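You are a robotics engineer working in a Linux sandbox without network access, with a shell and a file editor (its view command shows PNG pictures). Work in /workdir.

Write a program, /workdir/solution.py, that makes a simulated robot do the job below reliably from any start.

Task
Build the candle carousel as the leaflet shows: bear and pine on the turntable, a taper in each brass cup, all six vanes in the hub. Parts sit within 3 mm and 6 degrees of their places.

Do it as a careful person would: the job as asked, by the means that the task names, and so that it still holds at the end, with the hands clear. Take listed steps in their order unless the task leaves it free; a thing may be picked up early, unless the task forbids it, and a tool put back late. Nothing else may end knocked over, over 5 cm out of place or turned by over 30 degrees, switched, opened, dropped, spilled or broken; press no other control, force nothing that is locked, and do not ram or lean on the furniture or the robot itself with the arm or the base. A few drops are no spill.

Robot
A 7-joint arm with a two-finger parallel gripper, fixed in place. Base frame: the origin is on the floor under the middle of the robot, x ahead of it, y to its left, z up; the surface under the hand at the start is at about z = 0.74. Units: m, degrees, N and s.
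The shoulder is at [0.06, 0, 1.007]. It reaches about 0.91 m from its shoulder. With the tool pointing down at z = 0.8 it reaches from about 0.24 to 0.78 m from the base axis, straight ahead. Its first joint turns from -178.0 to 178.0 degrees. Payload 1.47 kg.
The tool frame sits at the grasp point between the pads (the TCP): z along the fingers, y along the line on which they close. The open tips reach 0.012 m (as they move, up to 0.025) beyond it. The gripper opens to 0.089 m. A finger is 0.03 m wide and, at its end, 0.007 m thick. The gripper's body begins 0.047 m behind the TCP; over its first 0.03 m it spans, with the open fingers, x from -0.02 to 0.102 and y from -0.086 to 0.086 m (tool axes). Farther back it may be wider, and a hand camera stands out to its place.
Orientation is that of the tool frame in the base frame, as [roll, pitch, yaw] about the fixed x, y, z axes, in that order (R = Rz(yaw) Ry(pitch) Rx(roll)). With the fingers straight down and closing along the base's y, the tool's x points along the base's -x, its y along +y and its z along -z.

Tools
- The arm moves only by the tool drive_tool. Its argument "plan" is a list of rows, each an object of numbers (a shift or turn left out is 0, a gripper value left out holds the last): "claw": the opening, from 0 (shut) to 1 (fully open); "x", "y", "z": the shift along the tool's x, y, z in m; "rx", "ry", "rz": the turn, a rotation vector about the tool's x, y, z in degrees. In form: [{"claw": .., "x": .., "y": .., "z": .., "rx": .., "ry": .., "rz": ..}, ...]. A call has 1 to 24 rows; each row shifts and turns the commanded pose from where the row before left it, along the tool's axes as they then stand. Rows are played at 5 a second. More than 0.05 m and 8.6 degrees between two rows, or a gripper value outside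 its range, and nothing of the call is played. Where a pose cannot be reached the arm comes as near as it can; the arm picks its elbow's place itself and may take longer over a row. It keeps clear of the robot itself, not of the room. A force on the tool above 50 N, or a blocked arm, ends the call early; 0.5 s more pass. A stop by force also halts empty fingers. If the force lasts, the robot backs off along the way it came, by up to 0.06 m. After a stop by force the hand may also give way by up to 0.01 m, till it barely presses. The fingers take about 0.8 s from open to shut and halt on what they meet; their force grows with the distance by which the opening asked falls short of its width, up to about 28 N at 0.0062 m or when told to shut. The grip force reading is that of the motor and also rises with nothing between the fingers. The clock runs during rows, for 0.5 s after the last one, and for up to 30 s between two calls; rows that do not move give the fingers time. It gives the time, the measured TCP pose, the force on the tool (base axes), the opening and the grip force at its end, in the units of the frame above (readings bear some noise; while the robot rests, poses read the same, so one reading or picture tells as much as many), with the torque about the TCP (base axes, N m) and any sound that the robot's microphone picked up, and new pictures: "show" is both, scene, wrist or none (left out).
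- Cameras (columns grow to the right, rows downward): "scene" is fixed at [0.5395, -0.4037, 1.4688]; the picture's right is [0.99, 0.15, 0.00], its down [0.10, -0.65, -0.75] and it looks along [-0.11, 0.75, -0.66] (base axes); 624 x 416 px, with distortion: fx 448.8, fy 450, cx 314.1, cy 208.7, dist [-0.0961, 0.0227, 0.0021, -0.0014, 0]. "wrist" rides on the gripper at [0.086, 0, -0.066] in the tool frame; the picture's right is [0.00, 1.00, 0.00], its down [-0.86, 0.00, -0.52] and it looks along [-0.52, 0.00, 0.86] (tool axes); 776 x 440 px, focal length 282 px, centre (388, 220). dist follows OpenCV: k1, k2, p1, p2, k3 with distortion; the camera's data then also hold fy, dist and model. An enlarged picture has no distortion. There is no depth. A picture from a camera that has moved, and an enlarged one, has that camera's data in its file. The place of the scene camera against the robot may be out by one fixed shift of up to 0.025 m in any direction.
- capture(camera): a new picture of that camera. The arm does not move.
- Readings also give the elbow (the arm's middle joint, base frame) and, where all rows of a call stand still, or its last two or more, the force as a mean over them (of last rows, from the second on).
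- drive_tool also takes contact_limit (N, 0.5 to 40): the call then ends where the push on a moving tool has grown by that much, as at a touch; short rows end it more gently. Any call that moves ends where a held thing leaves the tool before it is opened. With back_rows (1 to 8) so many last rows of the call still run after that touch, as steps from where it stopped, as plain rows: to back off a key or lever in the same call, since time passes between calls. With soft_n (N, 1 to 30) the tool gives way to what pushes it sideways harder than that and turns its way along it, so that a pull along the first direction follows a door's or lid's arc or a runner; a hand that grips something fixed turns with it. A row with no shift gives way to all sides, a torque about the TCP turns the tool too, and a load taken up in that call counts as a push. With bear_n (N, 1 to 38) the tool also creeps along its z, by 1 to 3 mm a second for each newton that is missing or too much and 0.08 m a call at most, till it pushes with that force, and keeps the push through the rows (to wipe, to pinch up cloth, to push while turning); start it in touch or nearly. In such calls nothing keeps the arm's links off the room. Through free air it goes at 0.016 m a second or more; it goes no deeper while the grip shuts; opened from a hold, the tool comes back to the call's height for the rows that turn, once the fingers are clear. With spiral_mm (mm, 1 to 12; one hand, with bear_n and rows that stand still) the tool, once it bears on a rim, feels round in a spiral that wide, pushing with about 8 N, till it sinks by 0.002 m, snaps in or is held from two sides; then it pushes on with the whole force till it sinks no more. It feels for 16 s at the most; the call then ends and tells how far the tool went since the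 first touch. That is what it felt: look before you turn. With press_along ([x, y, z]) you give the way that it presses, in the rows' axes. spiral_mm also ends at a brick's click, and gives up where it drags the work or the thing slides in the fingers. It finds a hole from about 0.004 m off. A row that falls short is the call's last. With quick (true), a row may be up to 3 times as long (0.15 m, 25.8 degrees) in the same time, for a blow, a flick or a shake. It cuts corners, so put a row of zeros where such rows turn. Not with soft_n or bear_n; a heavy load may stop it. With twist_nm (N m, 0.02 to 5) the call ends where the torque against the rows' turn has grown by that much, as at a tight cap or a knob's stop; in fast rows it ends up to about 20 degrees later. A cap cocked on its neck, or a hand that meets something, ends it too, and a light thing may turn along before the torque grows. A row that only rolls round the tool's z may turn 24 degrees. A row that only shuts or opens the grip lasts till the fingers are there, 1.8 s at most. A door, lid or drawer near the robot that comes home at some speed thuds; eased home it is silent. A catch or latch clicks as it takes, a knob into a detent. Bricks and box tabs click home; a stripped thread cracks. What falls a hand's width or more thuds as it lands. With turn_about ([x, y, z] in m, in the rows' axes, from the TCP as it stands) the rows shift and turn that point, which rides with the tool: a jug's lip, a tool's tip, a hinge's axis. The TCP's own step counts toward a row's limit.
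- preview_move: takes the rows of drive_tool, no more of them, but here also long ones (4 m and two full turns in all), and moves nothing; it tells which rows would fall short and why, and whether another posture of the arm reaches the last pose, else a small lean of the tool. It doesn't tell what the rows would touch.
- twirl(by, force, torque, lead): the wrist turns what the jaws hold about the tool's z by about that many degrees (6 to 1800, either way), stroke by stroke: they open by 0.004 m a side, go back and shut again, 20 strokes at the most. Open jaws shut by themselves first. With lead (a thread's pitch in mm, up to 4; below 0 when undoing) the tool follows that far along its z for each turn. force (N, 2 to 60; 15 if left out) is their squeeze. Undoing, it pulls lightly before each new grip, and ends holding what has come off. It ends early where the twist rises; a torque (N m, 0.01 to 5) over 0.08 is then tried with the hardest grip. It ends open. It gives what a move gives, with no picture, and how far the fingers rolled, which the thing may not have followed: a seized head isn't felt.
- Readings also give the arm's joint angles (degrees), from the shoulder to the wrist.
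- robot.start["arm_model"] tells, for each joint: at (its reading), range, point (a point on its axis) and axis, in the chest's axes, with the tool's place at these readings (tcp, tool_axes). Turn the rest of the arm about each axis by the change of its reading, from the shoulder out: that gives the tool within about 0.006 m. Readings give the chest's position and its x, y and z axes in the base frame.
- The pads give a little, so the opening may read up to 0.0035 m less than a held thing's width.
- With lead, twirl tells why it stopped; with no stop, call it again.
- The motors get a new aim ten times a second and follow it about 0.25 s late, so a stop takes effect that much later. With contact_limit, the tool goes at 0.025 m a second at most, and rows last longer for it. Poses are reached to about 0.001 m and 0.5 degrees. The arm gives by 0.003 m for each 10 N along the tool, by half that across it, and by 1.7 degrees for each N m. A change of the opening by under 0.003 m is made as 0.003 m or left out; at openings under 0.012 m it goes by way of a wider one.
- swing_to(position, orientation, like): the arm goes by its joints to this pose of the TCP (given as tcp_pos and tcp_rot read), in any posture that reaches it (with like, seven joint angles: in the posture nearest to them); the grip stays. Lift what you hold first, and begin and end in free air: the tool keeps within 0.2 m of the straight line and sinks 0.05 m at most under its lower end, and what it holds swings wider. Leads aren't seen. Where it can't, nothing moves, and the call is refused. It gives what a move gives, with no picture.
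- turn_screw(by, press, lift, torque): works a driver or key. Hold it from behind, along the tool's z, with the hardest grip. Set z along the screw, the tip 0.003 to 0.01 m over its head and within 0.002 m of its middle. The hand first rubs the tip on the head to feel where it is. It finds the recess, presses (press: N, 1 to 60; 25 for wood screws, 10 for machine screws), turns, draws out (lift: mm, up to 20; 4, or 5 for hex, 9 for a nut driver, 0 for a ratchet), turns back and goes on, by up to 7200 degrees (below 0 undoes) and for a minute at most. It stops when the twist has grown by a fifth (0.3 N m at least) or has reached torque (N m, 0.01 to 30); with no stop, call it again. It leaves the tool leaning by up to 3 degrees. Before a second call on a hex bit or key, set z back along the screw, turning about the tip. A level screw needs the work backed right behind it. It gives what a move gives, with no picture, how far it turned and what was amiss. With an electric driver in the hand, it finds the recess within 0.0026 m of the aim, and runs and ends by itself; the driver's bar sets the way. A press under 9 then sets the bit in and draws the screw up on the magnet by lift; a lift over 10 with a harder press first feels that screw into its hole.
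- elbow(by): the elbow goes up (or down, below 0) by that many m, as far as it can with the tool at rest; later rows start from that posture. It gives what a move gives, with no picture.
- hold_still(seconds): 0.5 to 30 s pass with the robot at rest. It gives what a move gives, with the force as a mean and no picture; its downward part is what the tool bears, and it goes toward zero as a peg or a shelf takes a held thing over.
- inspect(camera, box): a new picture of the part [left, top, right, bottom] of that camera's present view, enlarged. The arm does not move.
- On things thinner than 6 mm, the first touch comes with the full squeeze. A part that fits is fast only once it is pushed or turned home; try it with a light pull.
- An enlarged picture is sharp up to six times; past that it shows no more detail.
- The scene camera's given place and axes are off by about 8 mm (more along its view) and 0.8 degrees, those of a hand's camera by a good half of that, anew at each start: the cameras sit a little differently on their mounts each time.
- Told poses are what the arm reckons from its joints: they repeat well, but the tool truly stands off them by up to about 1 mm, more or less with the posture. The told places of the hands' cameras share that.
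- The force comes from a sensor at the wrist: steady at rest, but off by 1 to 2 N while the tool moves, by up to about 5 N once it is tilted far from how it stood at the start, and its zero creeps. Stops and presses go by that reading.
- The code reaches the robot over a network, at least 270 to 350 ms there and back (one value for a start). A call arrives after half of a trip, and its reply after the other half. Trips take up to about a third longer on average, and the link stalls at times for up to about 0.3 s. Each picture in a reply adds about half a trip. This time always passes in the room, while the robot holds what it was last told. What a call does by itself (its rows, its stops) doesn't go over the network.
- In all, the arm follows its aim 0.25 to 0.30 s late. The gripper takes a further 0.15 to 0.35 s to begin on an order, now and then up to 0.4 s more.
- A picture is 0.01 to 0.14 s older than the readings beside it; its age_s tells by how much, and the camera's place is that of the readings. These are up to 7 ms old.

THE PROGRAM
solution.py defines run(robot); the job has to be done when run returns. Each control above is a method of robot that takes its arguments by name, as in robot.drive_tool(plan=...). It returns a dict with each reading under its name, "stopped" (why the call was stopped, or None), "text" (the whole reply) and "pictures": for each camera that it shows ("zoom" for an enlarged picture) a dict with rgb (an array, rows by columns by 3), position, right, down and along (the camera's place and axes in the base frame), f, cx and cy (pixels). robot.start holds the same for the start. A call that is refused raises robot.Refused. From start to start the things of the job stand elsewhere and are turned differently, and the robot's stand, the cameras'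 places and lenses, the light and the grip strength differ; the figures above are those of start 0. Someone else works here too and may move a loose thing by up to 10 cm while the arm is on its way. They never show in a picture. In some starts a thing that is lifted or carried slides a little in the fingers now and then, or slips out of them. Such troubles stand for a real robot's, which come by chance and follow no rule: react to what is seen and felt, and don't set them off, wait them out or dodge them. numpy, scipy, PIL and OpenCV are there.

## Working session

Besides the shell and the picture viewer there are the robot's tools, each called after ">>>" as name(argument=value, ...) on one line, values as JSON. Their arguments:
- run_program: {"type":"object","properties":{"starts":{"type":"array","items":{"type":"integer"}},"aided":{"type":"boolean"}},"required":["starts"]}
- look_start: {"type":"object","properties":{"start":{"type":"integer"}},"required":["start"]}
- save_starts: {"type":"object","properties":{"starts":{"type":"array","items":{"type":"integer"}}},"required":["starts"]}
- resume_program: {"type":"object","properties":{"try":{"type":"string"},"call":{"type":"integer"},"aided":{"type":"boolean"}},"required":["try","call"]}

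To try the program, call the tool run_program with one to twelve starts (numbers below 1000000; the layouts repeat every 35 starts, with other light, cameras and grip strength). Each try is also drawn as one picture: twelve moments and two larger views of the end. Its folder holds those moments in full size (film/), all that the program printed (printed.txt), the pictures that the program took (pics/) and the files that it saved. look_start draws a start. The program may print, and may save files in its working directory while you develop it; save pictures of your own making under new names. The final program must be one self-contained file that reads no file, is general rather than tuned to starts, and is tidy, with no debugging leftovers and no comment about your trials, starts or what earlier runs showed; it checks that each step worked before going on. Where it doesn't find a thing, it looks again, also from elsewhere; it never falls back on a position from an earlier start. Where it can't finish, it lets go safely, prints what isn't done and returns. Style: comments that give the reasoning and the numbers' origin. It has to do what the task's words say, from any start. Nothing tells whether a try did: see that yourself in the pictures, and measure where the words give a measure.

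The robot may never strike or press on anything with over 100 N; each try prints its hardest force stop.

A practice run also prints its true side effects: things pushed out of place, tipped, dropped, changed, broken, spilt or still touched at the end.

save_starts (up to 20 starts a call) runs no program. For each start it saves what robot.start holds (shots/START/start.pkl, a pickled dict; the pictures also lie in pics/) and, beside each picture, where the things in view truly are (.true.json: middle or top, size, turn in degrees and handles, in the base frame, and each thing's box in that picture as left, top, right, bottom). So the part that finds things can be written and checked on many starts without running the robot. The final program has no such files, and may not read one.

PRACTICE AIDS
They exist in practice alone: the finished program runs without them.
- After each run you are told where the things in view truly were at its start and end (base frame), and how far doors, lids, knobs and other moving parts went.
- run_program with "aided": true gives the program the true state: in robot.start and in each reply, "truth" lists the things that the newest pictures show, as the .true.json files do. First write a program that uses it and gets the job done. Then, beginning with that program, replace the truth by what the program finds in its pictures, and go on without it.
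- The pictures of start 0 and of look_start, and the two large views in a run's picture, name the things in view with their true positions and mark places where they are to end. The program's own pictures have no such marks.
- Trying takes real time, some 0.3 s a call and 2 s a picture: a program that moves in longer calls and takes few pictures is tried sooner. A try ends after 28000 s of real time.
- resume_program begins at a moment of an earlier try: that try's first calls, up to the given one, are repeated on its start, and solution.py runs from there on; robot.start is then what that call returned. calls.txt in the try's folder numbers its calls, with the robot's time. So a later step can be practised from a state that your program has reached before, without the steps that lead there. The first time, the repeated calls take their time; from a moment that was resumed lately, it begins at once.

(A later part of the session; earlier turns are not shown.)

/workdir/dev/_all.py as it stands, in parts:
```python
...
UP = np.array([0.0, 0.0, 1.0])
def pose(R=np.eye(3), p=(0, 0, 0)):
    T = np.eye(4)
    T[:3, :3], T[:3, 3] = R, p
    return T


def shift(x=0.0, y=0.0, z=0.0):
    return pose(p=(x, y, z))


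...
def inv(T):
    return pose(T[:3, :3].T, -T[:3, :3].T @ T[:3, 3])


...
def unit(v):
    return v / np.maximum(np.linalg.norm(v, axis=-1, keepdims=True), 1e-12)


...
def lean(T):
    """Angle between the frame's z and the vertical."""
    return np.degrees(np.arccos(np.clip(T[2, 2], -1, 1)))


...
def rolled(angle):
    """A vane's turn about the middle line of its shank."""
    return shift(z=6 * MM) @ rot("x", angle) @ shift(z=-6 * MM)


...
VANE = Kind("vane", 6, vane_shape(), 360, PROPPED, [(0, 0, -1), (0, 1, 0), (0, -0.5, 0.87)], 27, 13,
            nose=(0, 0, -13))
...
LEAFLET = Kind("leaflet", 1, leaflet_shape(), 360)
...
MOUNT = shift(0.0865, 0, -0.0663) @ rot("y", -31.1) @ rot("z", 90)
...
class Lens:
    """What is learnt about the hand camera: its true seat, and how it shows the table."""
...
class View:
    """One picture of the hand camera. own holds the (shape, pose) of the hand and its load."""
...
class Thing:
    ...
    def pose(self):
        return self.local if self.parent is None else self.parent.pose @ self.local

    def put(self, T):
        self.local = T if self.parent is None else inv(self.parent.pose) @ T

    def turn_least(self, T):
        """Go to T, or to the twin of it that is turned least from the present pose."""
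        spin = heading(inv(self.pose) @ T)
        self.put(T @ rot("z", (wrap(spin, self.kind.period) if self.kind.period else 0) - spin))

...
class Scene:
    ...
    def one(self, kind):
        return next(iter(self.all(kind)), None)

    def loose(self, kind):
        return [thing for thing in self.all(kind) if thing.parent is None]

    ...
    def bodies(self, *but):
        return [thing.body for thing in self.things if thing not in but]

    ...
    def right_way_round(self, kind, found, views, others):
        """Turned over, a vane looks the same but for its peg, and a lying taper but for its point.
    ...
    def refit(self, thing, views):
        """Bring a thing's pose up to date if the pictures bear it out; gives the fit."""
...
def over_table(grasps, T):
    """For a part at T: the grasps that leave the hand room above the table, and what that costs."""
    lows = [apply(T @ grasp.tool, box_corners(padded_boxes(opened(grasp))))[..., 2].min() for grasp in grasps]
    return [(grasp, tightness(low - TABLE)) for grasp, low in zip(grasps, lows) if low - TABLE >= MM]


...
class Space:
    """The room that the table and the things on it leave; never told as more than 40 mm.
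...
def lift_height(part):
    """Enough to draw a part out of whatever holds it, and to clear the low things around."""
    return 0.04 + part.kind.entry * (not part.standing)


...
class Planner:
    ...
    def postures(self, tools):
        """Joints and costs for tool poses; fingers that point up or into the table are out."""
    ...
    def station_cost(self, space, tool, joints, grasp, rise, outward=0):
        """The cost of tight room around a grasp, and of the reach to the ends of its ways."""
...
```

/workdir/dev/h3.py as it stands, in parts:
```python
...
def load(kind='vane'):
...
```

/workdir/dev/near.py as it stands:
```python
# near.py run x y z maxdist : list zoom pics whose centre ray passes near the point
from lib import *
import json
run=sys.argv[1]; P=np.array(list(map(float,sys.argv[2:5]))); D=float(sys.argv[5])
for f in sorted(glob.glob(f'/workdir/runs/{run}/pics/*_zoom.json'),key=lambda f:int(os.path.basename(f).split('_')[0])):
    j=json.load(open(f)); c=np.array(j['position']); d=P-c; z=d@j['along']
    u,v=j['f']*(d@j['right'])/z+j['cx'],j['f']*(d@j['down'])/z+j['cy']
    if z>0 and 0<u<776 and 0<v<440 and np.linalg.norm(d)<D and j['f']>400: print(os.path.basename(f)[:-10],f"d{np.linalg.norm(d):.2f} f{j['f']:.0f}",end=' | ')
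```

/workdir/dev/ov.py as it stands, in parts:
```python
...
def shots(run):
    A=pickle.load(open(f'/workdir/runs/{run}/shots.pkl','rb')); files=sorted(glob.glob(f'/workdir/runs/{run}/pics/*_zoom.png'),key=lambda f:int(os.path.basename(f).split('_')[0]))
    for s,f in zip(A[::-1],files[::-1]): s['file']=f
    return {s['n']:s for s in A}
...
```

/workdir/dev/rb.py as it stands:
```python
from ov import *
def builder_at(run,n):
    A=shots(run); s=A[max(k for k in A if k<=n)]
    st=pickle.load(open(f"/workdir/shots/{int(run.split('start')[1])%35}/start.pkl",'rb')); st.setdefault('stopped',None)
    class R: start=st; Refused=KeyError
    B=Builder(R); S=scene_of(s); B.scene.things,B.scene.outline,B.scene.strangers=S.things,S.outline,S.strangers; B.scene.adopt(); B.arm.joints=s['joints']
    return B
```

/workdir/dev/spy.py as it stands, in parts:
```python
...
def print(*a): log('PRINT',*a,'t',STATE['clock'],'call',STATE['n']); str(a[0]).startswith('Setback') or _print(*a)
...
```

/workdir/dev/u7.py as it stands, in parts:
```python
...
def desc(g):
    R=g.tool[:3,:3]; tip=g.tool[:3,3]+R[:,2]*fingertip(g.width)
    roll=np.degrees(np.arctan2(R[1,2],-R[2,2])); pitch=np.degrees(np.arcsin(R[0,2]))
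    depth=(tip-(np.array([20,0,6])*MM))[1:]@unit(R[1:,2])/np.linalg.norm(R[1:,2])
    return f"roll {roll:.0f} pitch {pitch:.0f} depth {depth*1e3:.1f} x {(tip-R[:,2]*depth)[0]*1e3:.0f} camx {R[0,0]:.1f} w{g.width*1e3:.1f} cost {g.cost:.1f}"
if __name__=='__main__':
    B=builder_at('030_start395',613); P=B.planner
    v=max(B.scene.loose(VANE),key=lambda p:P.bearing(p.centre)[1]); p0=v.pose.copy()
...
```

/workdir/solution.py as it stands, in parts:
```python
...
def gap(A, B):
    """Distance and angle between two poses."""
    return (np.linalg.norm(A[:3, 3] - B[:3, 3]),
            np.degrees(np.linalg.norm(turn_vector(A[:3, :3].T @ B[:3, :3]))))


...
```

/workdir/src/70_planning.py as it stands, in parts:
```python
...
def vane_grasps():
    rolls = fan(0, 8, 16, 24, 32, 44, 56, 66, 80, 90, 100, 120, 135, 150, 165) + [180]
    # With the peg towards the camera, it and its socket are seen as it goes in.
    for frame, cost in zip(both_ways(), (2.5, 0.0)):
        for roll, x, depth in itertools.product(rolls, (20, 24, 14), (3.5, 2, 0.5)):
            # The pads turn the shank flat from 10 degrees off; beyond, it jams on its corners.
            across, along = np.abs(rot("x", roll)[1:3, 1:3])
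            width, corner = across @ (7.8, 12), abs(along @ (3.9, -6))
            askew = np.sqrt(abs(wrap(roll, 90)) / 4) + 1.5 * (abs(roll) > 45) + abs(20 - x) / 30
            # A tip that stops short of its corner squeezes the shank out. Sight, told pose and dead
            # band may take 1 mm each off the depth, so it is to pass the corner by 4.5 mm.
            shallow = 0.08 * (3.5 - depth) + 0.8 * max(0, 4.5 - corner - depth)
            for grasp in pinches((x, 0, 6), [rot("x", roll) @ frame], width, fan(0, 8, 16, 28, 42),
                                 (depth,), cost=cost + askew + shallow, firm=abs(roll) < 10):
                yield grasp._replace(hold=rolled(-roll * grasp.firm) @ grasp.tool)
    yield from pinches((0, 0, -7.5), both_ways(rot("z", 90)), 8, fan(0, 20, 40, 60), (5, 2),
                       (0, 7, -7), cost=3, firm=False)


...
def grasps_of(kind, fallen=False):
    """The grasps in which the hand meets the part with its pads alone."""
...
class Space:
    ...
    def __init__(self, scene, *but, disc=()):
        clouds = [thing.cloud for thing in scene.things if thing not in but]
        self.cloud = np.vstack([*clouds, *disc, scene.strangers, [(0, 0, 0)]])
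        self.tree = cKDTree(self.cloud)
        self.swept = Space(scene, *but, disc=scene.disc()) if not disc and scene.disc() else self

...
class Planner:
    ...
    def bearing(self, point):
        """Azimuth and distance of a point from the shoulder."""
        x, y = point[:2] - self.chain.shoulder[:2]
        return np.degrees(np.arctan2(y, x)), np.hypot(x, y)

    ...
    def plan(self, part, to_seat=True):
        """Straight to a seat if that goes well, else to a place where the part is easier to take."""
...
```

View /workdir/dev/v.jpg

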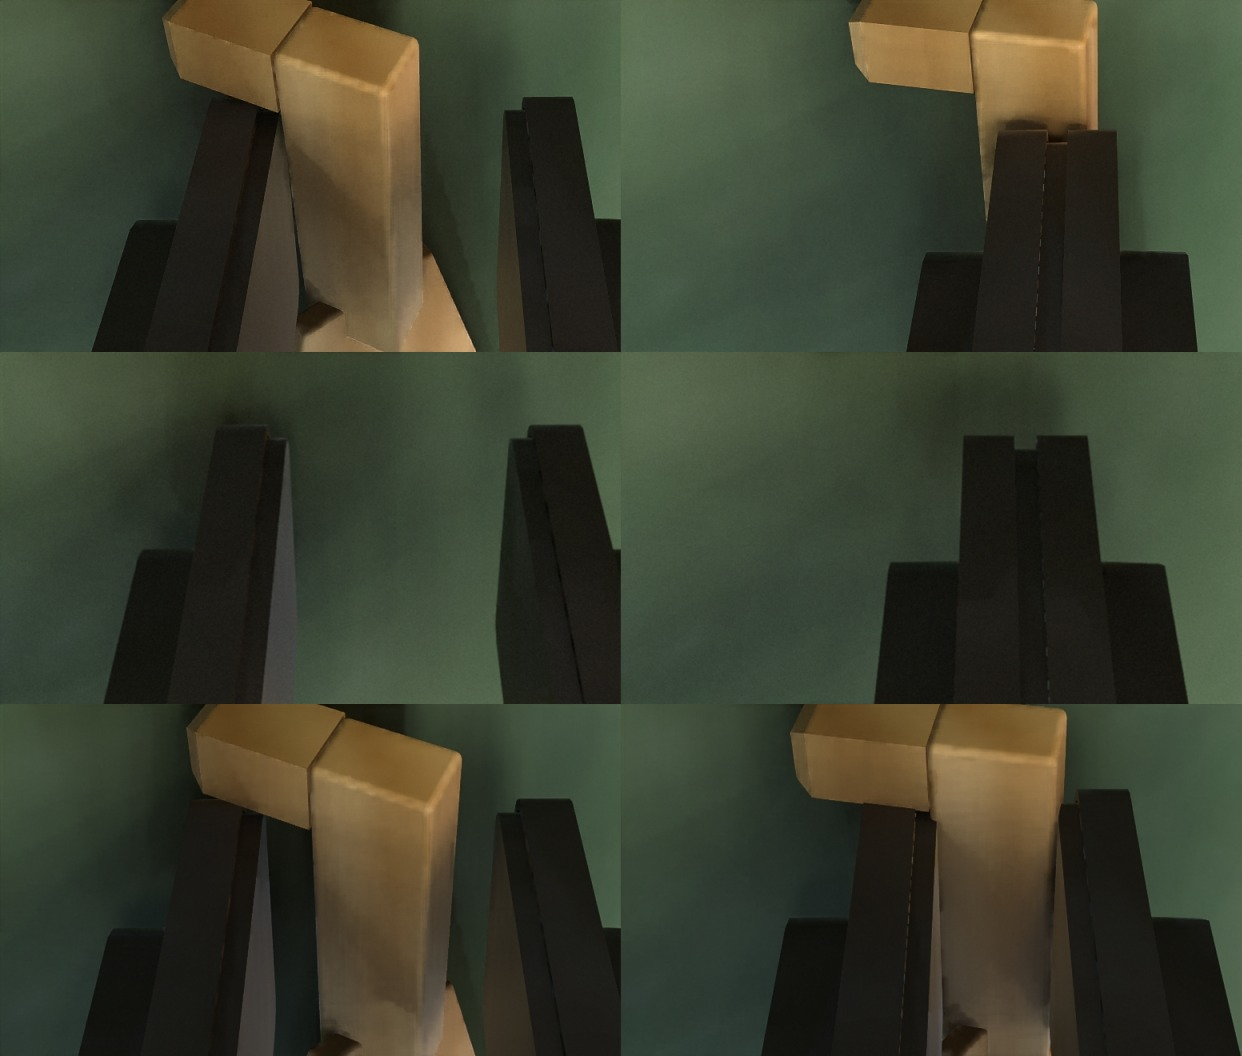

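```bash
cd /workdir; dev/py - <<'EOF'
from ov import *
def tool(f):
    j=json.load(open(f)); T=pose(np.array([j['right'],j['down'],j['along']]).T,j['position']); return T@inv(MOUNT)
def ps(T): return f"{(T[:3,3]*1e3).round(1).tolist()} {Rotation.from_matrix(T[:3,:3]).as_euler('xyz',degrees=True).round(1).tolist()}"
for run,ns in (('037_start570',(638,683,728,775,821,865,912,957,1002,1047,1093)),('037_start605',(585,630,676))):
    for n in ns:
        T=tool(f'/workdir/runs/{run}/pics/{n}_zoom.json'); print(run,n,ps(shift(z=-.02)@T@shift(z=.045)))
for run in ('038_start570','038_start605'):
    A=shots(run); ks=sorted(A)
    for n in ((60,80,108,128) if '570' in run else (57,73,101,117)):
        if n in A: print(run,n,ps(shift(z=-.02)@A[n]['told']@inv(MOUNT)@shift(z=.045)))
EOF
grep -E "^      #(5[5-9]|6[0-7]) |refit vane" runs/038_start570/log.txt | sed -n 1,40p | cut -c1-200 | grep -A18 "#55 "; sed -n '590,604p' runs/037_start570/calls.txt
```

```text
037_start570 638 [787.0, 359.7, 775.7] [146.7, -9.0, 125.2]
037_start570 683 [787.6, 360.2, 774.5] [-146.5, 8.7, -54.7]
037_start570 728 [788.5, 362.2, 774.8] [146.3, -8.8, 125.2]
037_start570 775 [790.5, 362.2, 775.8] [-146.6, 8.8, -54.6]
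037_start570 821 [791.9, 364.1, 776.0] [146.3, -9.1, 125.4]
037_start570 865 [793.7, 366.2, 776.2] [-146.3, 8.7, -54.8]
037_start570 912 [793.1, 366.3, 775.1] [146.4, -8.8, 125.9]
037_start570 957 [794.8, 366.9, 775.3] [-146.7, 8.8, -54.1]
037_start570 1002 [796.8, 369.1, 774.8] [146.6, -8.7, 125.6]
037_start570 1047 [798.2, 372.0, 775.4] [-146.6, 8.9, -54.6]
037_start570 1093 [799.4, 375.0, 775.7] [145.7, -15.2, 129.5]
037_start605 585 [786.1, 359.8, 776.2] [146.6, -8.8, 125.1]
037_start605 630 [786.6, 361.8, 776.6] [-146.6, 8.8, -54.4]
037_start605 676 [788.3, 362.3, 775.9] [146.7, -8.7, 125.6]
038_start570 60 [786.6, 363.9, 774.7] [146.9, -2.2, 120.9]
038_start570 80 [786.0, 362.5, 774.7] [146.7, -2.5, 120.6]
038_start570 108 [783.8, 361.5, 773.2] [146.7, -2.2, 119.6]
038_start570 128 [781.3, 359.5, 774.6] [146.7, -2.2, 119.7]
038_start605 57 [785.9, 364.2, 773.5] [146.8, -2.3, 120.7]
038_start605 73 [786.5, 362.6, 774.1] [146.8, -2.5, 121.0]
038_start605 101 [786.5, 363.2, 773.6] [146.9, -2.2, 119.6]
038_start605 117 [787.5, 363.4, 772.9] [147.0, -2.2, 119.7]
      #55 inspect [313, 71, 459, 154]
    refit vane s0.85 seen3.6/4 moved [-0.4 -0.4 -0.9] 1.3deg  TRUTH d[0.  0.7 1. ] yaw 0 tilt 34/33 0.1s
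      #56 drive t130.9 n2 [0.6493, 0.2685, 0.8496] [-179.9, -49.8, 24.4] w0.0224 F[-2.0, -1.3, 2.8] q[24, 31, 0, 124, 0, -25, 0] ''
      #57 swing t132.1 n0 [0.6494, 0.2681, 0.8788] [-179.9, -49.8, 24.4] w0.0224 F[-1.7, -1.6, 2.7] q[24, 27, 0, 125, 0, -22, 0] ''
      #58 swing t135.2 n0 [0.7663, 0.3494, 0.8778] [147.1, -2.3, 121.0] w0.0224 F[-1.4, -0.5, 2.0] q[24, 50, 3, 71, 6, 26, -100] ''
      #59 swing t137.2 n0 [0.7658, 0.3498, 0.8325] [147.0, -2.3, 120.9] w0.0224 F[-1.4, -0.8, 2.1] q[23, 54, 4, 72, 6, 22, -101] ''
      #60 inspect [228, 161, 509, 320]
    refit vane s0.83 seen4.3/5 moved [0.  0.1 0. ] 0.1deg  TRUTH d[0.  0.8 1.1] yaw 0 tilt 33/33 0.1s
      #61 drive t139.2 n2 [0.7647, 0.3487, 0.8121] [147.0, -2.3, 120.9] w0.0224 F[-1.2, -0.8, 2.1] q[23, 56, 4, 72, 6, 20, -101] ''
      #62 drive t143.2 n11 [0.7851, 0.3627, 0.7743] [147.0, -2.3, 120.9] w0.0224 F[-1.2, -0.8, 2.2] q[24, 66, 4, 59, 5, 22, -100] ''
      #63 inspect [302, 236, 449, 319]
      #64 drive t145.5 n2 [0.7852, 0.363, 0.7743] [146.9, -2.2, 121.0] w0.0129 F[-1.4, -0.6, 3.0] q[24, 67, 4, 59, 5, 22, -100] ''
      #65 inspect [303, 238, 450, 322]
      #66 drive t147.8 n2 [0.7852, 0.3629, 0.7742] [146.9, -2.2, 121.0] w0.0224 F[-1.5, -0.8, 2.2] q[24, 66, 4, 59, 5, 22, -100] ''
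      #67 drive t150.3 n7 [0.765, 0.3487, 0.8316] [146.9, -2.2, 121.0] w0.0224 F[-1.2, -0.8, 2.4] q[23, 54, 5, 73, 5, 21, -100] ''
    refit vane s0.85 seen3.5/4 moved [-0.8 -1.1  0.2] 0.3deg  TRUTH d[0.  0.5 1.1] yaw 0 tilt 33/33 0.1s
    refit vane s0.84 seen4.2/5 moved [ 0.   0.1 -0.1] 0.1deg  TRUTH d[0.  0.6 1.1] yaw -0 tilt 33/33 0.2s
    refit vane s0.87 seen3.5/4 moved [-1.6 -1.1 -0.6] 0.7deg  TRUTH d[0.9 0.1 0.6] yaw 0 tilt 33/33 0.1s
    refit vane s0.86 seen4.2/5 moved [0. 0. 0.] 0.1deg  TRUTH d[0.9 0.1 0.7] yaw 0 tilt 33/33 0.2s
590 1369.4 s swing_to
591 1369.8 s inspect
592 1372.1 s swing_to
593 1372.5 s inspect
594 1374.7 s swing_to
595 1375.1 s inspect
596 1377.9 s swing_to
597 1378.3 s inspect
598 1381.2 s swing_to
599 1381.6 s inspect
600 1384.2 s swing_to
601 1384.6 s inspect
602 1386.7 s swing_to
603 1387.2 s inspect
604 1389.1 s swing_to
```

```bash
cd /workdir; cat > dev/u9.py <<'EOF'
from u7 import *
B=builder_at('030_start395',613); P=B.planner
v=max(B.scene.loose(VANE),key=lambda p:P.bearing(p.centre)[1]); p0=v.pose.copy()
out=unit((v.centre-P.chain.shoulder)*(1,1,0))
for d,dz,roll in ((0,0,0),(0,-.001,0),(0,.0007,1),(0,0,-1.5),(0.012,0,0),(0.025,0,0)):
    v.put(shift(*out*d+dz*UP)@p0@rolled(roll)); t=time.time(); pl=P.plan(v)
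    print(d,dz,roll,f'{pl.cost:.1f}',pl.grasp and desc(pl.grasp),pl.goal and f'goal cost {pl.goal.cost:.1f}',f'{time.time()-t:.0f}s',flush=True)
EOF
OMP_NUM_THREADS=1 dev/py u9.py; sed -i 's/0.08 \* (3.5 - depth) + 0.8 \* max/0.08 * (3.5 - depth) + 2 * max/' src/70_planning.py;  OMP_NUM_THREADS=1 dev/py u9.py
```

```text
0 0 0 17.5 roll 66 pitch 8 depth 3.5 x 20 camx -1.0 w14.1 cost 3.9 goal cost 1.7 16s
0 -0.001 0 18.4 roll 66 pitch 8 depth 2.0 x 20 camx -1.0 w14.1 cost 5.2 goal cost 1.7 6s
0 0.0007 1 17.0 roll 66 pitch 8 depth 3.5 x 20 camx -1.0 w14.1 cost 3.9 goal cost 1.7 6s
0 0 -1.5 17.1 roll 66 pitch 8 depth 3.5 x 20 camx -1.0 w14.1 cost 3.9 goal cost 1.7 5s
0.012 0 0 17.5 roll 66 pitch 8 depth 3.5 x 20 camx -1.0 w14.1 cost 3.9 goal cost 1.7 6s
0.025 0 0 18.5 roll 66 pitch 8 depth 2.0 x 20 camx -1.0 w14.1 cost 5.2 goal cost 1.7 6s
0 0 0 17.5 roll 66 pitch 8 depth 3.5 x 20 camx -1.0 w14.1 cost 3.9 goal cost 1.7 12s
0 -0.001 0 18.8 roll 66 pitch 8 depth 3.5 x 20 camx -1.0 w14.1 cost 3.9 goal cost 1.7 3s
0 0.0007 1 17.0 roll 66 pitch 8 depth 3.5 x 20 camx -1.0 w14.1 cost 3.9 goal cost 1.7 4s
0 0 -1.5 17.1 roll 66 pitch 8 depth 3.5 x 20 camx -1.0 w14.1 cost 3.9 goal cost 1.7 4s
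0.012 0 0 17.5 roll 66 pitch 8 depth 3.5 x 20 camx -1.0 w14.1 cost 3.9 goal cost 1.7 3s
0.025 0 0 18.7 roll 66 pitch 8 depth 3.5 x 20 camx -1.0 w14.1 cost 3.9 goal cost 1.7 3s
```

```bash
cd /workdir; cat > dev/u10.py <<'EOF'
from u7 import *
def ps(T): return f"{(T[:3,3]*1e3).round(1).tolist()} {Rotation.from_matrix(T[:3,:3]).as_euler('xyz',degrees=True).round(1).tolist()}"
B=builder_at('030_start395',613); P=B.planner
v=max(B.scene.loose(VANE),key=lambda p:P.bearing(p.centre)[1]); print('395',ps(v.pose))
for run,n in (('038_start570',60),('038_start605',57),('038_start500',59)):
    A=shots(run); s=A[max(k for k in A if k<=n)]
    T=min((T for k,T,_ in s['things'] if k=='vane'),key=lambda T:np.linalg.norm(T[:3,3]-v.pose[:3,3]))
    v.put(T); print(run,ps(T),'strangers near',int((np.linalg.norm(s['strangers']-v.centre,axis=1)<.25).sum()))
    for st in (0,1):
        if st: B.scene.strangers=s['strangers']
        pl=P.plan(v); print('  ',f'{pl.cost:.1f}',pl.grasp and desc(pl.grasp),ps(T@pl.grasp.tool),flush=True)
    if '570' in run:
        for g in grasps_of(VANE,False):
            W=T@g.tool
            if gap(W,pose(Rotation.from_euler('xyz',[146.7,-9,125.2],degrees=True).as_matrix(),(.787,.3597,.7757)))[1]<3: print('     cand',desc(g),ps(W))
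def tool(f):
    j=json.load(open(f)); T=pose(np.array([j['right'],j['down'],j['along']]).T,j['position']); return T@inv(MOUNT)
for f in sorted(glob.glob('/workdir/runs/036_start500/pics/*_zoom.json'),key=lambda f:int(os.path.basename(f).split('_')[0])):
    T=shift(z=-.02)@tool(f)@shift(z=.045)
    if np.linalg.norm(T[:3,3]-(.80,.365,.775))<.035: print('500',os.path.basename(f),ps(T))
EOF
sed -i 's/0.08 \* (3.5 - depth) + 2 \* max/0.08 * (3.5 - depth) + 0.8 * max/' src/70_planning.py; OMP_NUM_THREADS=1 dev/py u10.py; diff runs/037_start570/solution.py dev/solution_037.py && echo same
```

```text
395 [777.3, 385.6, 754.2] [-34.0, 9.5, -54.1]
038_start570 [781.1, 384.7, 753.6] [-32.5, 8.9, -54.7] strangers near 0
   18.0 roll 66 pitch 8 depth 2.0 x 20 camx -1.0 w14.1 cost 5.2 [785.2, 362.7, 774.8] [146.9, -2.2, 120.9]
   18.0 roll 66 pitch 8 depth 2.0 x 20 camx -1.0 w14.1 cost 5.2 [785.2, 362.7, 774.8] [146.9, -2.2, 120.9]
     cand roll 66 pitch 0 depth 3.5 x 20 camx -1.0 w14.1 cost 3.9 [787.6, 360.6, 773.2] [146.5, -8.9, 125.3]
     cand roll 66 pitch 0 depth 2.0 x 20 camx -1.0 w14.1 cost 5.2 [787.0, 360.0, 774.4] [146.5, -8.9, 125.3]
     cand roll 66 pitch 0 depth 0.5 x 20 camx -1.0 w14.1 cost 6.5 [786.4, 359.4, 775.7] [146.5, -8.9, 125.3]
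038_start605 [780.9, 384.9, 753.6] [-32.4, 9.0, -54.8] strangers near 0
   18.1 roll 66 pitch 8 depth 2.0 x 20 camx -1.0 w14.1 cost 5.2 [785.0, 362.8, 774.7] [146.8, -2.3, 120.8]
   18.1 roll 66 pitch 8 depth 2.0 x 20 camx -1.0 w14.1 cost 5.2 [785.0, 362.8, 774.7] [146.8, -2.3, 120.8]
038_start500 [781.3, 383.1, 753.5] [-32.5, 8.8, -54.8] strangers near 0
   18.1 roll 66 pitch 8 depth 2.0 x 20 camx -1.0 w14.1 cost 5.2 [785.4, 361.1, 774.6] [146.9, -2.1, 120.8]
   18.1 roll 66 pitch 8 depth 2.0 x 20 camx -1.0 w14.1 cost 5.2 [785.4, 361.1, 774.6] [146.9, -2.1, 120.8]
500 629_zoom.json [798.1, 334.3, 783.1] [179.8, -29.9, 24.4]
500 630_zoom.json [798.2, 334.3, 783.5] [179.8, -29.9, 24.4]
500 637_zoom.json [786.3, 356.4, 774.9] [147.1, -8.4, 125.0]
500 683_zoom.json [787.1, 358.6, 774.8] [-146.6, 8.8, -54.6]
500 727_zoom.json [806.0, 358.4, 775.5] [146.7, -8.8, 124.7]
500 766_zoom.json [819.7, 337.8, 783.4] [-179.9, -30.0, 23.9]
500 767_zoom.json [819.7, 337.8, 783.4] [-179.9, -30.0, 23.9]
500 773_zoom.json [807.6, 360.2, 775.6] [-147.2, 8.9, -55.1]
500 811_zoom.json [822.1, 339.0, 780.9] [-180.0, -30.1, 24.0]
500 812_zoom.json [822.2, 338.9, 781.1] [-180.0, -30.1, 24.0]
500 820_zoom.json [809.5, 361.5, 775.5] [146.4, -8.8, 124.6]
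500 864_zoom.json [812.0, 362.4, 775.3] [-146.7, 8.6, -55.4]
500 902_zoom.json [824.6, 342.0, 783.5] [-179.9, -29.9, 24.1]
500 903_zoom.json [824.7, 342.0, 783.5] [-179.9, -29.9, 24.1]
500 940_zoom.json [824.1, 342.2, 782.6] [179.7, -29.9, 24.4]
500 941_zoom.json [824.1, 342.2, 782.6] [179.7, -29.9, 24.4]
500 977_zoom.json [824.9, 341.8, 783.3] [179.9, -29.8, 24.1]
500 1014_zoom.json [824.3, 342.3, 783.2] [179.9, -29.8, 24.1]
500 1015_zoom.json [824.2, 342.4, 783.3] [179.9, -29.8, 24.1]
500 1087_zoom.json [824.4, 342.1, 784.1] [-180.0, -30.0, 24.3]
500 1088_zoom.json [824.4, 342.1, 784.1] [-180.0, -30.0, 24.3]
500 1163_zoom.json [824.4, 342.0, 781.9] [179.8, -30.0, 24.3]
500 1164_zoom.json [824.6, 342.0, 782.2] [179.8, -30.0, 24.3]
500 1198_zoom.json [823.3, 342.7, 782.6] [179.7, -29.9, 24.3]
500 1199_zoom.json [823.4, 342.8, 783.0] [179.7, -29.9, 24.3]
500 1236_zoom.json [824.2, 342.5, 783.6] [179.9, -29.9, 23.9]
500 1237_zoom.json [824.2, 342.6, 783.7] [179.9, -29.9, 23.9]
500 1309_zoom.json [823.8, 341.5, 785.0] [-180.0, -30.0, 24.0]
500 1310_zoom.json [823.8, 341.5, 784.9] [-180.0, -30.0, 24.0]
same
```

```bash
cd /workdir; sed -n 40,140p dev/sim.py | cut -c1-260; (OMP_NUM_THREADS=1 timeout 560 dev/py sim.py -v 10 > /tmp/s10.txt 2>&1 &); sed -n '/def find_strangers/,/^    def /p;/def disc/,/^    def /p' src/60_scene.py
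```

```text
        for T,links in zip(w.chain.forward(qs)[0],w.chain.link_spheres(qs)):
            P=apply(inv(T),sp.cloud[sp.tree.query_ball_point(apply(T,(0,0,-.08)),.22)]); B=hand_boxes(w.width)
            if len(P) and box_clearance(B,P).min()<-.5*MM:
                p=apply(T,P[box_clearance(B,P).argmin()]); w.event(f'HAND {how} '+min(w.S.things,key=lambda t:np.linalg.norm(t.cloud-p,axis=1).min()).kind.name)
            if apply(T,box_corners(B))[...,2].min()<TABLE-MM: w.event('HAND table')
            if sp.for_points(links,.05)<0: w.event('LINK '+how)
            if w.load and how=='swing' and sp.for_points(apply(T@w.load.local,w.load.kind.shape.cloud))<MM: w.event('LOAD swing')
    def free(w,t,T):
        fam=w.S.family(t); P=apply(T@inv(t.pose),np.vstack([x.cloud for x in fam]))
        return beyond(w.S.outline,P).max()<0 and Space(w.S,*fam).tree.query(P)[0].min()>.004 and .3<np.hypot(*T[:2,3])<.85
    def meddle(w):
        r=w.rng
        if w.moves<2 and r.random()<.008*w.trouble:
            t=r.choice([t for t in w.S.things if not t.parent and t.kind not in (HOLDER,BLOCK,LEAFLET) and t.pose[2,3]<TABLE+.016 and not (t.kind is TAPER and not t.standing)])
            for i in range(30):
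                T=shift(*r.uniform(-.07,.07,2))@shift(*t.centre)@rot('z',r.uniform(-20,20))@shift(*-t.centre)@t.pose
                if w.free(t,T) and np.linalg.norm(t.centre-w.pose[:3,3])>.2: t.put(T); w.moves+=1; w.space=None; say('  moved',t.kind.name); break
        if w.load and w.slips<2 and r.random()<.03*w.trouble:
            t=w.load; t.attach(None); w.S.things.append(t); w.load=w.space=None; w.width=0; w.slips+=1; say('  slipped',t.kind.name)
            for i in range(999):
                T=shift(*t.centre[:2]+r.normal(0,.03+i*.002,2),TABLE)@rot('z',r.uniform(0,360))@t.kind.rests[r.integers(len(t.kind.rests))]
                if w.free(t,T): t.put(T); break
            return 'left the tool'
    def swing_to(w,position,orientation,like):
        T=pose(Rotation.from_euler('xyz',orientation,degrees=True).as_matrix(),position); q=w.ik(T,np.radians(like))
        qs=np.linspace(w.q,q,3+int((abs(q-w.q)*SWEEP).max()/.02)); tr=w.chain.forward(qs)[0][:,:3,3]
        if tr[:,2].min()<tr[[0,-1],2].min()-.04 or np.linalg.norm(tr-np.linspace(tr[0],tr[-1],len(tr)),axis=1).max()>.17: w.event('WILD')
        w.check(qs,'swing'); w.q=q; w.cmd=T
        return w.reply(w.meddle())
    def hold_still(w,seconds): return w.reply()
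    def drive_tool(w,plan,**k):
        assert 1<=len(plan)<=24
        if 'claw' in plan[0]: w.claw(plan[0]['claw']*.089); return w.reply()
        qs=[]
        for r in plan:
            s=np.array([r[k] for k in ('x','y','z','rx','ry','rz')]); assert np.linalg.norm(s[:3])<=.05 and np.linalg.norm(s[3:])<=8.6
            w.cmd=w.cmd@pose(turn(np.radians(s[3:])),s[:3]); q=w.ik(w.cmd,w.q)
            if abs(q-w.q).max()>.6: w.event('JUMP')
            w.q=q; qs.append(q)
        w.check(np.array(qs),'rows')
        if gap(w.cmd,w.pose)[0]>.002: w.event('SHORT')
        return w.reply()
    def claw(w,width):
        T=w.pose; w.space=None
        if w.load and width>w.width:
            t=w.load; t.attach(None); w.S.things.append(t); w.load=None
            for parent,seat in w.S.open_seats(t.kind):
                if t.misfit(parent.pose@seat)[0]<4*MM and t.misfit(parent.pose@seat)[1]<12:
                    P=parent.pose@seat; t.put(P@(rot('y',3.5) if t.kind is VANE else rot('z',heading(inv(P)@t.pose)))); t.attach(parent,seat)
                    if t.kind is VANE:
                        spin=w.rng.normal(0,2)+w.rng.uniform(-40,40)*(w.rng.random()<.1*w.trouble)
                        parent.local=parent.seat@rot('z',heading(parent.local)+spin*(w.rng.random()<.5))@tipping([v.seat for v in w.S.children(parent)])
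                    break
            else:
                say('   put down',ps(t.pose),[np.round(t.misfit(a.pose@b),4) for a,b in w.S.open_seats(t.kind)][:1]); w.relays+=1; rest=max(t.kind.rests,key=lambda R:R[2,:3]@t.pose[2,:3]); rest=rot('z',heading(t.pose@inv(rest))+w.rng.normal(0,3))@rest
                t.put(shift(*(t.centre-apply(rest,t.kind.shape.centre))[:2],TABLE)@rest)
        elif width<w.width and not w.load:
            for t in w.S.things:
                P=apply(inv(T),t.cloud); tip=fingertip(w.width); P=P[(abs(P[:,0])<.015)&(P[:,2]<tip-.0003)&(P[:,2]>tip-.04)&(abs(P[:,1])<w.width/2)]
                if len(P) and np.ptp(P[:,1])>width:
                    if t.parent or t.kind not in STEPS: w.event('GRIPPED '+t.kind.name)
                    hold=inv(t.pose)@T; width=np.ptp(P[:,1])
                    if t.kind is VANE and abs(hold[0,1])<.5:
                        roll=wrap(np.degrees(np.arctan2(hold[2,1],hold[1,1])),180)
                        if abs(roll)<10 and w.rng.random()<.7: hold=rolled(-roll)@hold; width=8.05*MM
                        elif abs(roll)<10: width=(8.05+abs(roll)*.05)*MM
                    w.S.things.remove(t); t.parent,t.local,w.load=w,inv(hold),t; break
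        w.width=width
    def inspect(w,camera='wrist',box=None):
        w.calls+=1; w.pics+=1; C=w.pose@MOUNT; k=776/(box[2]-box[0]); assert box[0]>=0 and box[1]>=0 and box[2]<=776 and box[3]<=440
        return {'pictures':{'zoom':dict(rgb=np.zeros((440,776,3),np.uint8),f=282*k,cx=(388-box[0])*k,cy=(220-box[1])*k,right=C[:3,0],down=C[:3,1],along=C[:3,2],position=C[:3,3])}}
    def truths(w,kind): return w.S.all(kind)+([w.load] if w.load and w.load.kind is kind else [])
def twin(kind,T):
    best=None
    for t in W.truths(kind):
        x=Thing(kind,T); x.turn_least(t.pose); d=np.linalg.norm(apply(x.pose,kind.shape.corners)-apply(T,kind.shape.corners),axis=1).mean()
        if best is None or d<best[0]: best=d,x.pose
    return best
def fit(shape,prior,views,sigma=STANDING,reaches=FROM_AFAR,others=(),pivot=None):
    d,T=twin(KIND_OF[id(shape)],prior); seen=0
    for v in views:
        e=Edges.__new__(Edges); e.view=v; e.sample(shape,prior,others,100); seen+=e.share*(len(e.points)>=3)
    if not seen: return Fit(prior,0.,0.)
    if d>2*max(reaches,default=1)*MM: return Fit(prior,.2,seen)
    return Fit(nudge(T,np.r_[W.rng.normal(0,.2*MM,3),np.radians(W.rng.normal(0,np.minimum(.2,.2*np.array(sigma[3:]))))]),.78,seen)
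def best_heading(kind,found,views,others,sigma): return found if found.support>SURE else max(found,Scene().best_fit(kind,found.pose,views,others,sigma),key=merit)
def colour_share(views,shape,T,others):
    P=apply(T,some(shape.core,80)); return .1+.8*np.any([shape.clearance(apply(inv(t.pose),P))<3*MM for t in W.truths(KIND_OF[id(shape)])],0).mean()
class TopView:
    def __init__(s,views,centre,half): s.views,s.centre,s.half=views,np.array(centre[:2]),half
    def explain(s,b,dark_too=False): pass
    def table_outline(s): return W.S.outline
    def strangers(s,o,h): return np.zeros((0,3))
    def search(s,kind,*a,**k): return [(1,t.pose) for t in W.S.all(kind) if abs(t.centre[:2]-s.centre).max()<s.half]
def calibrate(lens,shape,T,*a): return T
Lens.learn_hue=lambda s,v:None
View.beside_fingers=lambda s,p:np.zeros(len(p),bool)
Scene.left_its_place=lambda s,t,v:twin(t.kind,t.pose)[0]>.015 and share_shown(v,*t.body)>.5
def trace(cls,name,after):
    f=getattr(cls,name)
    def g(self,*a,**k): t0=time.process_time(); r=f(self,*a,**k); after(self,r,time.process_time()-t0,*a,**k); return r
    def disc(self):
        """Points all over the disc in which vanes on the hub may spin."""
        return [apply(hub.pose @ spin @ SOCKETS[0], some(VANE.shape.cloud, 100))
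                for hub in self.all(HUB) if hub.parent for spin in spins(10, 360)]

    def lying_on(self, thing):
    def find_strangers(self, top):
        """Mark what is not known. It may be as tall as a taper, or as a turntable perched on the pin."""
        top.explain(self.bodies())
        self.strangers = top.strangers(self.outline, 0.09 if self.all(TURNTABLE) else 0.2)

    def hiding_places(self, slips):
```

```bash
cd /workdir; dev/py - <<'EOF'
from ov import *
def ps(T): return f"{(T[:3,3]*1e3).round(0).tolist()} {Rotation.from_matrix(T[:3,:3]).as_euler('xyz',degrees=True).round(0).tolist()}"
for run,n in (('030_start395',613),('038_start570',60)):
    A=shots(run); s=A[max(k for k in A if k<=n)]; print(run,len(s['strangers']))
    for k,T,p in s['things']: print('  ',k,ps(T),p)
    st=s['strangers']
    if len(st): print(np.unique((st[:,:2]*10).round(),axis=0)/10, st[:,2].max())
EOF
grep -n "plan vane" runs/027_start290/log.txt | tail -8 | cut -c1-200
```

```text
030_start395 930
   base [408.0, 339.0, 740.0] [-0.0, -0.0, 77.0] False
   vane holder [532.0, 209.0, 741.0] [-0.0, 0.0, -45.0] False
   vane holder [251.0, 463.0, 740.0] [0.0, -0.0, 143.0] False
   candle block [736.0, 24.0, 739.0] [0.0, -0.0, 46.0] False
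   vane [777.0, 386.0, 754.0] [-34.0, 9.0, -54.0] False
   leaflet [672.0, 629.0, 740.0] [0.0, 0.0, -42.0] False
   turntable [409.0, 339.0, 768.0] [-0.0, -0.0, 128.0] True
   bear [433.0, 308.0, 775.0] [-0.0, -0.0, -141.0] True
   pine [385.0, 370.0, 774.0] [-0.0, 0.0, 38.0] True
   taper [317.0, 360.0, 765.0] [-0.0, -0.0, -163.0] True
   taper [473.0, 408.0, 765.0] [-0.0, -0.0, -163.0] True
   taper [437.0, 249.0, 765.0] [-0.0, -1.0, -133.0] True
   hub [409.0, 339.0, 903.0] [0.0, 0.0, 72.0] True
   vane [403.0, 320.0, 921.0] [-1.0, 3.0, -109.0] True
   vane [396.0, 353.0, 921.0] [0.0, 4.0, 131.0] True
   vane [429.0, 343.0, 921.0] [0.0, 3.0, 11.0] True
   vane [416.0, 358.0, 921.0] [-0.0, 3.0, 71.0] True
   vane [390.0, 335.0, 921.0] [0.0, 3.0, -168.0] True
[[1.1 0.3]] 0.83
038_start570 0
   base [411.0, 339.0, 740.0] [-0.0, 0.0, 77.0] False
   leaflet [681.0, 638.0, 740.0] [0.0, 0.0, -42.0] False
   turntable [118.0, 583.0, 740.0] [0.0, -0.0, 135.0] False
   hub [715.0, 167.0, 740.0] [0.0, -0.0, 62.0] False
   taper [776.0, 64.0, 747.0] [-0.0, -0.0, 1.0] False
   taper [698.0, -14.0, 746.0] [1.0, 0.0, 0.0] False
   taper [736.0, 25.0, 746.0] [1.0, 1.0, 3.0] False
   vane holder [535.0, 210.0, 740.0] [0.0, 0.0, -45.0] False
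   vane holder [253.0, 465.0, 740.0] [-0.0, 0.0, 143.0] False
   candle block [738.0, 25.0, 740.0] [0.0, -0.0, 46.0] False
   bear [325.0, 681.0, 740.0] [-0.0, 0.0, 164.0] False
   pine [211.0, 632.0, 740.0] [0.0, 0.0, 67.0] False
   vane [225.0, 406.0, 765.0] [0.0, 5.0, 143.0] False
   vane [621.0, 383.0, 755.0] [-31.0, 10.0, 128.0] False
   vane [263.0, 458.0, 765.0] [0.0, 5.0, 143.0] False
   vane [452.0, 555.0, 754.0] [-33.0, 9.0, -17.0] False
   vane [536.0, 109.0, 753.0] [-32.0, 9.0, 10.0] False
   vane [781.0, 385.0, 754.0] [-32.0, 9.0, -55.0] False
1071:    plan vane cost 16.8 2.3s grasp [16.6, -22.1, 15.9] [-113.8, -3.2, -7.3] w14.1 TABLE [113.3, 536.4, 755.4] [-41.1, 8.8, 56.1]
1081:    plan vane cost 20.3 4.1s grasp [20.0, -22.4, 16.0] [-114.0, 0.0, 0.0] w14.1 TABLE [113.3, 536.2, 751.8] [-40.9, 6.6, 56.3]
1144:    plan vane cost 17.4 2.3s grasp [16.6, -22.1, 15.9] [113.8, 3.2, 172.7] w14.1 TABLE [116.1, 625.2, 755.4] [-41.1, 8.8, -63.9]
1156:    plan vane cost 17.3 2.1s grasp [13.3, -19.5, 19.2] [123.0, 8.9, 166.6] w14.3 TABLE [141.0, 631.3, 752.5] [-32.0, 8.7, -92.5]
1170:    plan vane cost 9.5 1.3s grasp [13.4, -19.8, 19.0] [122.0, 8.4, 166.7] w14.4 TABLE [141.0, 631.3, 752.5] [-32.0, 8.7, -92.5]
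1181:    plan vane cost 2.0 1.2s grasp [20.0, -3.4, 30.1] [172.0, 0.0, -180.0] w9.4 seat [404.4, 320.6, 921.5] [0.3, -0.2, -107.5]
1191:    plan vane cost 1.6 0.8s grasp [20.0, 0.0, 30.3] [-180.0, 0.0, -180.0] w7.8 seat [404.4, 320.6, 921.5] [0.3, -0.2, -107.5]
1205:    plan vane cost 0.1 0.1s grasp [20.8, -0.1, 30.1] [179.4, -0.3, -179.9] w8.0 seat [404.4, 320.6, 921.5] [0.3, -0.2, -107.5]
```

```bash
cd /workdir; sleep 100; grep -n "plan vane" /tmp/s10.txt | tail -12 | cut -c1-200; tail -3 /tmp/s10.txt
```

```text
45:   plan vane [223.0, 406.0, 765.0] [0.0, 5.0, 143.0] cost 1.3 1s [20.0, 0.0, 28.0] [-180.0, -16.0, -180.0] seat
46:   plan vane [451.0, 554.0, 754.0] [-34.0, 8.0, -18.0] cost 13.7 5s [17.0, -11.0, 24.0] [148.0, 7.0, 176.0] TABLE
47:   plan vane [781.0, 385.0, 753.0] [-34.0, 9.0, -55.0] cost 18.5 3s [17.0, -21.0, 15.0] [114.0, 3.0, 173.0] TABLE
48:   plan vane [534.0, 109.0, 754.0] [-35.0, 10.0, 11.0] cost 2.0 4s [20.0, -3.0, 30.0] [172.0, 0.0, -180.0] seat
49:   plan vane [620.0, 383.0, 754.0] [-31.0, 10.0, 128.0] cost 9.7 12s [8.0, -3.0, 24.0] [169.0, 41.0, 173.0] seat
50:   plan vane [224.0, 406.0, 765.0] [0.0, 5.0, 143.0] cost 1.4 1s [20.0, 0.0, 28.0] [-180.0, -16.0, -180.0] seat
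54:   plan vane [262.0, 458.0, 765.0] [0.0, 5.0, 143.0] cost 1.3 1s [20.0, 0.0, 28.0] [-180.0, -16.0, -180.0] seat
55:   plan vane [451.0, 554.0, 754.0] [-34.0, 8.0, -18.0] cost 13.7 5s [17.0, -11.0, 24.0] [148.0, 7.0, 176.0] TABLE
56:   plan vane [781.0, 385.0, 753.0] [-34.0, 9.0, -55.0] cost 18.5 3s [17.0, -21.0, 15.0] [114.0, 3.0, 173.0] TABLE
57:   plan vane [534.0, 109.0, 754.0] [-35.0, 10.0, 11.0] cost 2.0 2s [20.0, -3.0, 30.0] [172.0, 0.0, -180.0] seat
58:   plan vane [620.0, 383.0, 754.0] [-31.0, 10.0, 128.0] cost 9.7 12s [8.0, -3.0, 24.0] [169.0, 41.0, 173.0] seat
59:   plan vane [262.0, 458.0, 765.0] [0.0, 5.0, 143.0] cost 1.3 1s [20.0, 0.0, 28.0] [-180.0, -16.0, -180.0] seat
   plan* vane [263.0, 458.0, 818.0] [0.0, 1.0, 143.0] cost 0.0 0s [21.0, -0.0, 28.0] [180.0, -16.0, 180.0] seat
   settle [-0. -0. -0.] [ 0.1  0.4 -0.1] [410.0, 339.0, 767.0] [-0.0, -0.0, -46.0] [424.0, 327.0, 938.0] [-4.0, -2.0, -45.0]
vane built 372
```

```bash
cd /workdir; pkill -f sim.py; ls runs/037_start570/pics | grep json | sed 's/_zoom.json//' | sort -n | awk '$1>615&&$1<690' | tr '\n' ' '; cat > dev/u11.py <<'EOF'
from u7 import *
def ps(T): return f"{(T[:3,3]*1e3).round(1).tolist()} {Rotation.from_matrix(T[:3,:3]).as_euler('xyz',degrees=True).round(1).tolist()}"
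B=builder_at('030_start395',613); P=B.planner; S=B.scene
v=max(S.loose(VANE),key=lambda p:P.bearing(p.centre)[1])
A=shots('038_start570'); s=A[60]; lens=Lens(); lens.correction=s['lens']; lens.table_hue=s['hue']
def view(n,w=.02):
    f=f'/workdir/runs/037_start570/pics/{n}_zoom'; j=json.load(open(f+'.json')); j['rgb']=cv2.imread(f+'.png')[:,:,::-1].copy()
    return View({k:np.array(x) for k,x in j.items()},w,lens)
S.one(LEAFLET).put(next(T for k,T,_ in s['things'] if k=='leaflet')); S.strangers=np.zeros((0,3))
v.put(min((T for k,T,_ in s['things'] if k=='vane'),key=lambda T:np.linalg.norm(T[:3,3]-v.pose[:3,3])))
V=[view(int(n)) for n in sys.argv[1:]]; F=S.refit(v,V); print(F.support,ps(v.pose))
v.turn_least(S.right_way_round(VANE,F,V,S.bodies(v)).pose); print(ps(v.pose))
pl=P.plan(v); print(f'{pl.cost:.1f}',desc(pl.grasp),ps(v.pose@pl.grasp.tool))
G=over_table(grasps_of(VANE,lean(v.pose)>45),v.pose); sp=Space(S,v)
tools=v.pose@np.array([g.tool for g,_ in G]); J,C=P.postures(tools)
for (g,t),T,j,c in zip(G,tools,J,C):
    if c<np.inf and g.tool[0,0]<0: print(desc(g),round(c,1),round(t,1),round(P.station_cost(sp,T,j,g,lift_height(v)),1))
EOF
dev/py near.py 037_start570 .80 .36 .755 .32 | tr '|' '\n' | awk '$1>600&&$1<690' | tr '\n' '|'
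```

```text
618 619 621 626 630 631 633 634 638 648 650 652 654 656 658 660 662 664 666 669 671 673 676 677 679 680 683 631 d0.19 f807 | 634 d0.27 f1305 | 638 d0.18 f725 | 677 d0.19 f1139 | 680 d0.27 f1305 | 683 d0.17 f517 |
```

```bash
cd /workdir; cmp solution.py dev/solution_037.py && echo "solution.py = final 037"; diff -r src dev/src_037; OMP_NUM_THREADS=1 dev/py u11.py 631 634
```

```text
solution.py = final 037
diff -r src/70_planning.py dev/src_037/70_planning.py
99,100c99
<     # Far out the fingers lean outward, so from beyond its foot if that points to the robot.
<     pitches = fan(*range(30, {HUB: 181, BEAR: 181, PINE: 151}.get(kind, 106), 15))
---
>     pitches = fan(*range(30, 181 if kind in (HUB, BEAR) else 106, 15))
105c104
<             yield from pinches((0, 0, height), around, 18, fan(70, 90, 110, 130), (6, 2), (0, 10, -10), 1, False)
---
>             yield from pinches((0, 0, height), around, 18, fan(70, 90, 110), (6, 2), (0, 10, -10), 1, False)
0.8318976228724254 [780.9, 384.7, 753.5] [-32.7, 9.2, -54.6]
[780.9, 384.7, 753.5] [-32.7, 9.2, -54.6]
18.2 roll 66 pitch 8 depth 2.0 x 20 camx -1.0 w14.1 cost 5.2 [785.2, 362.7, 774.5] [147.1, -2.5, 121.1]
roll 56 pitch 16 depth 0.5 x 20 camx -1.0 w14.3 cost 7.8 1.8 0 0.7
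roll 66 pitch 8 depth 3.5 x 20 camx -1.0 w14.1 cost 3.9 0.1 2.8 2.8
roll 66 pitch 0 depth 2.0 x 20 camx -1.0 w14.1 cost 5.2 0.1 3.5 3.5
roll 66 pitch 8 depth 2.0 x 20 camx -1.0 w14.1 cost 5.2 0.1 1.3 1.3
roll 66 pitch 0 depth 0.5 x 20 camx -1.0 w14.1 cost 6.5 0.1 1.8 1.9
roll 66 pitch 8 depth 0.5 x 20 camx -1.0 w14.1 cost 6.5 0.1 0.4 0.4
roll 66 pitch -8 depth 0.5 x 14 camx -1.0 w14.1 cost 6.7 0.2 2.7 2.8
roll 80 pitch 16 depth 0.5 x 24 camx -1.0 w13.2 cost 4.4 0.2 4.1 4.1
```

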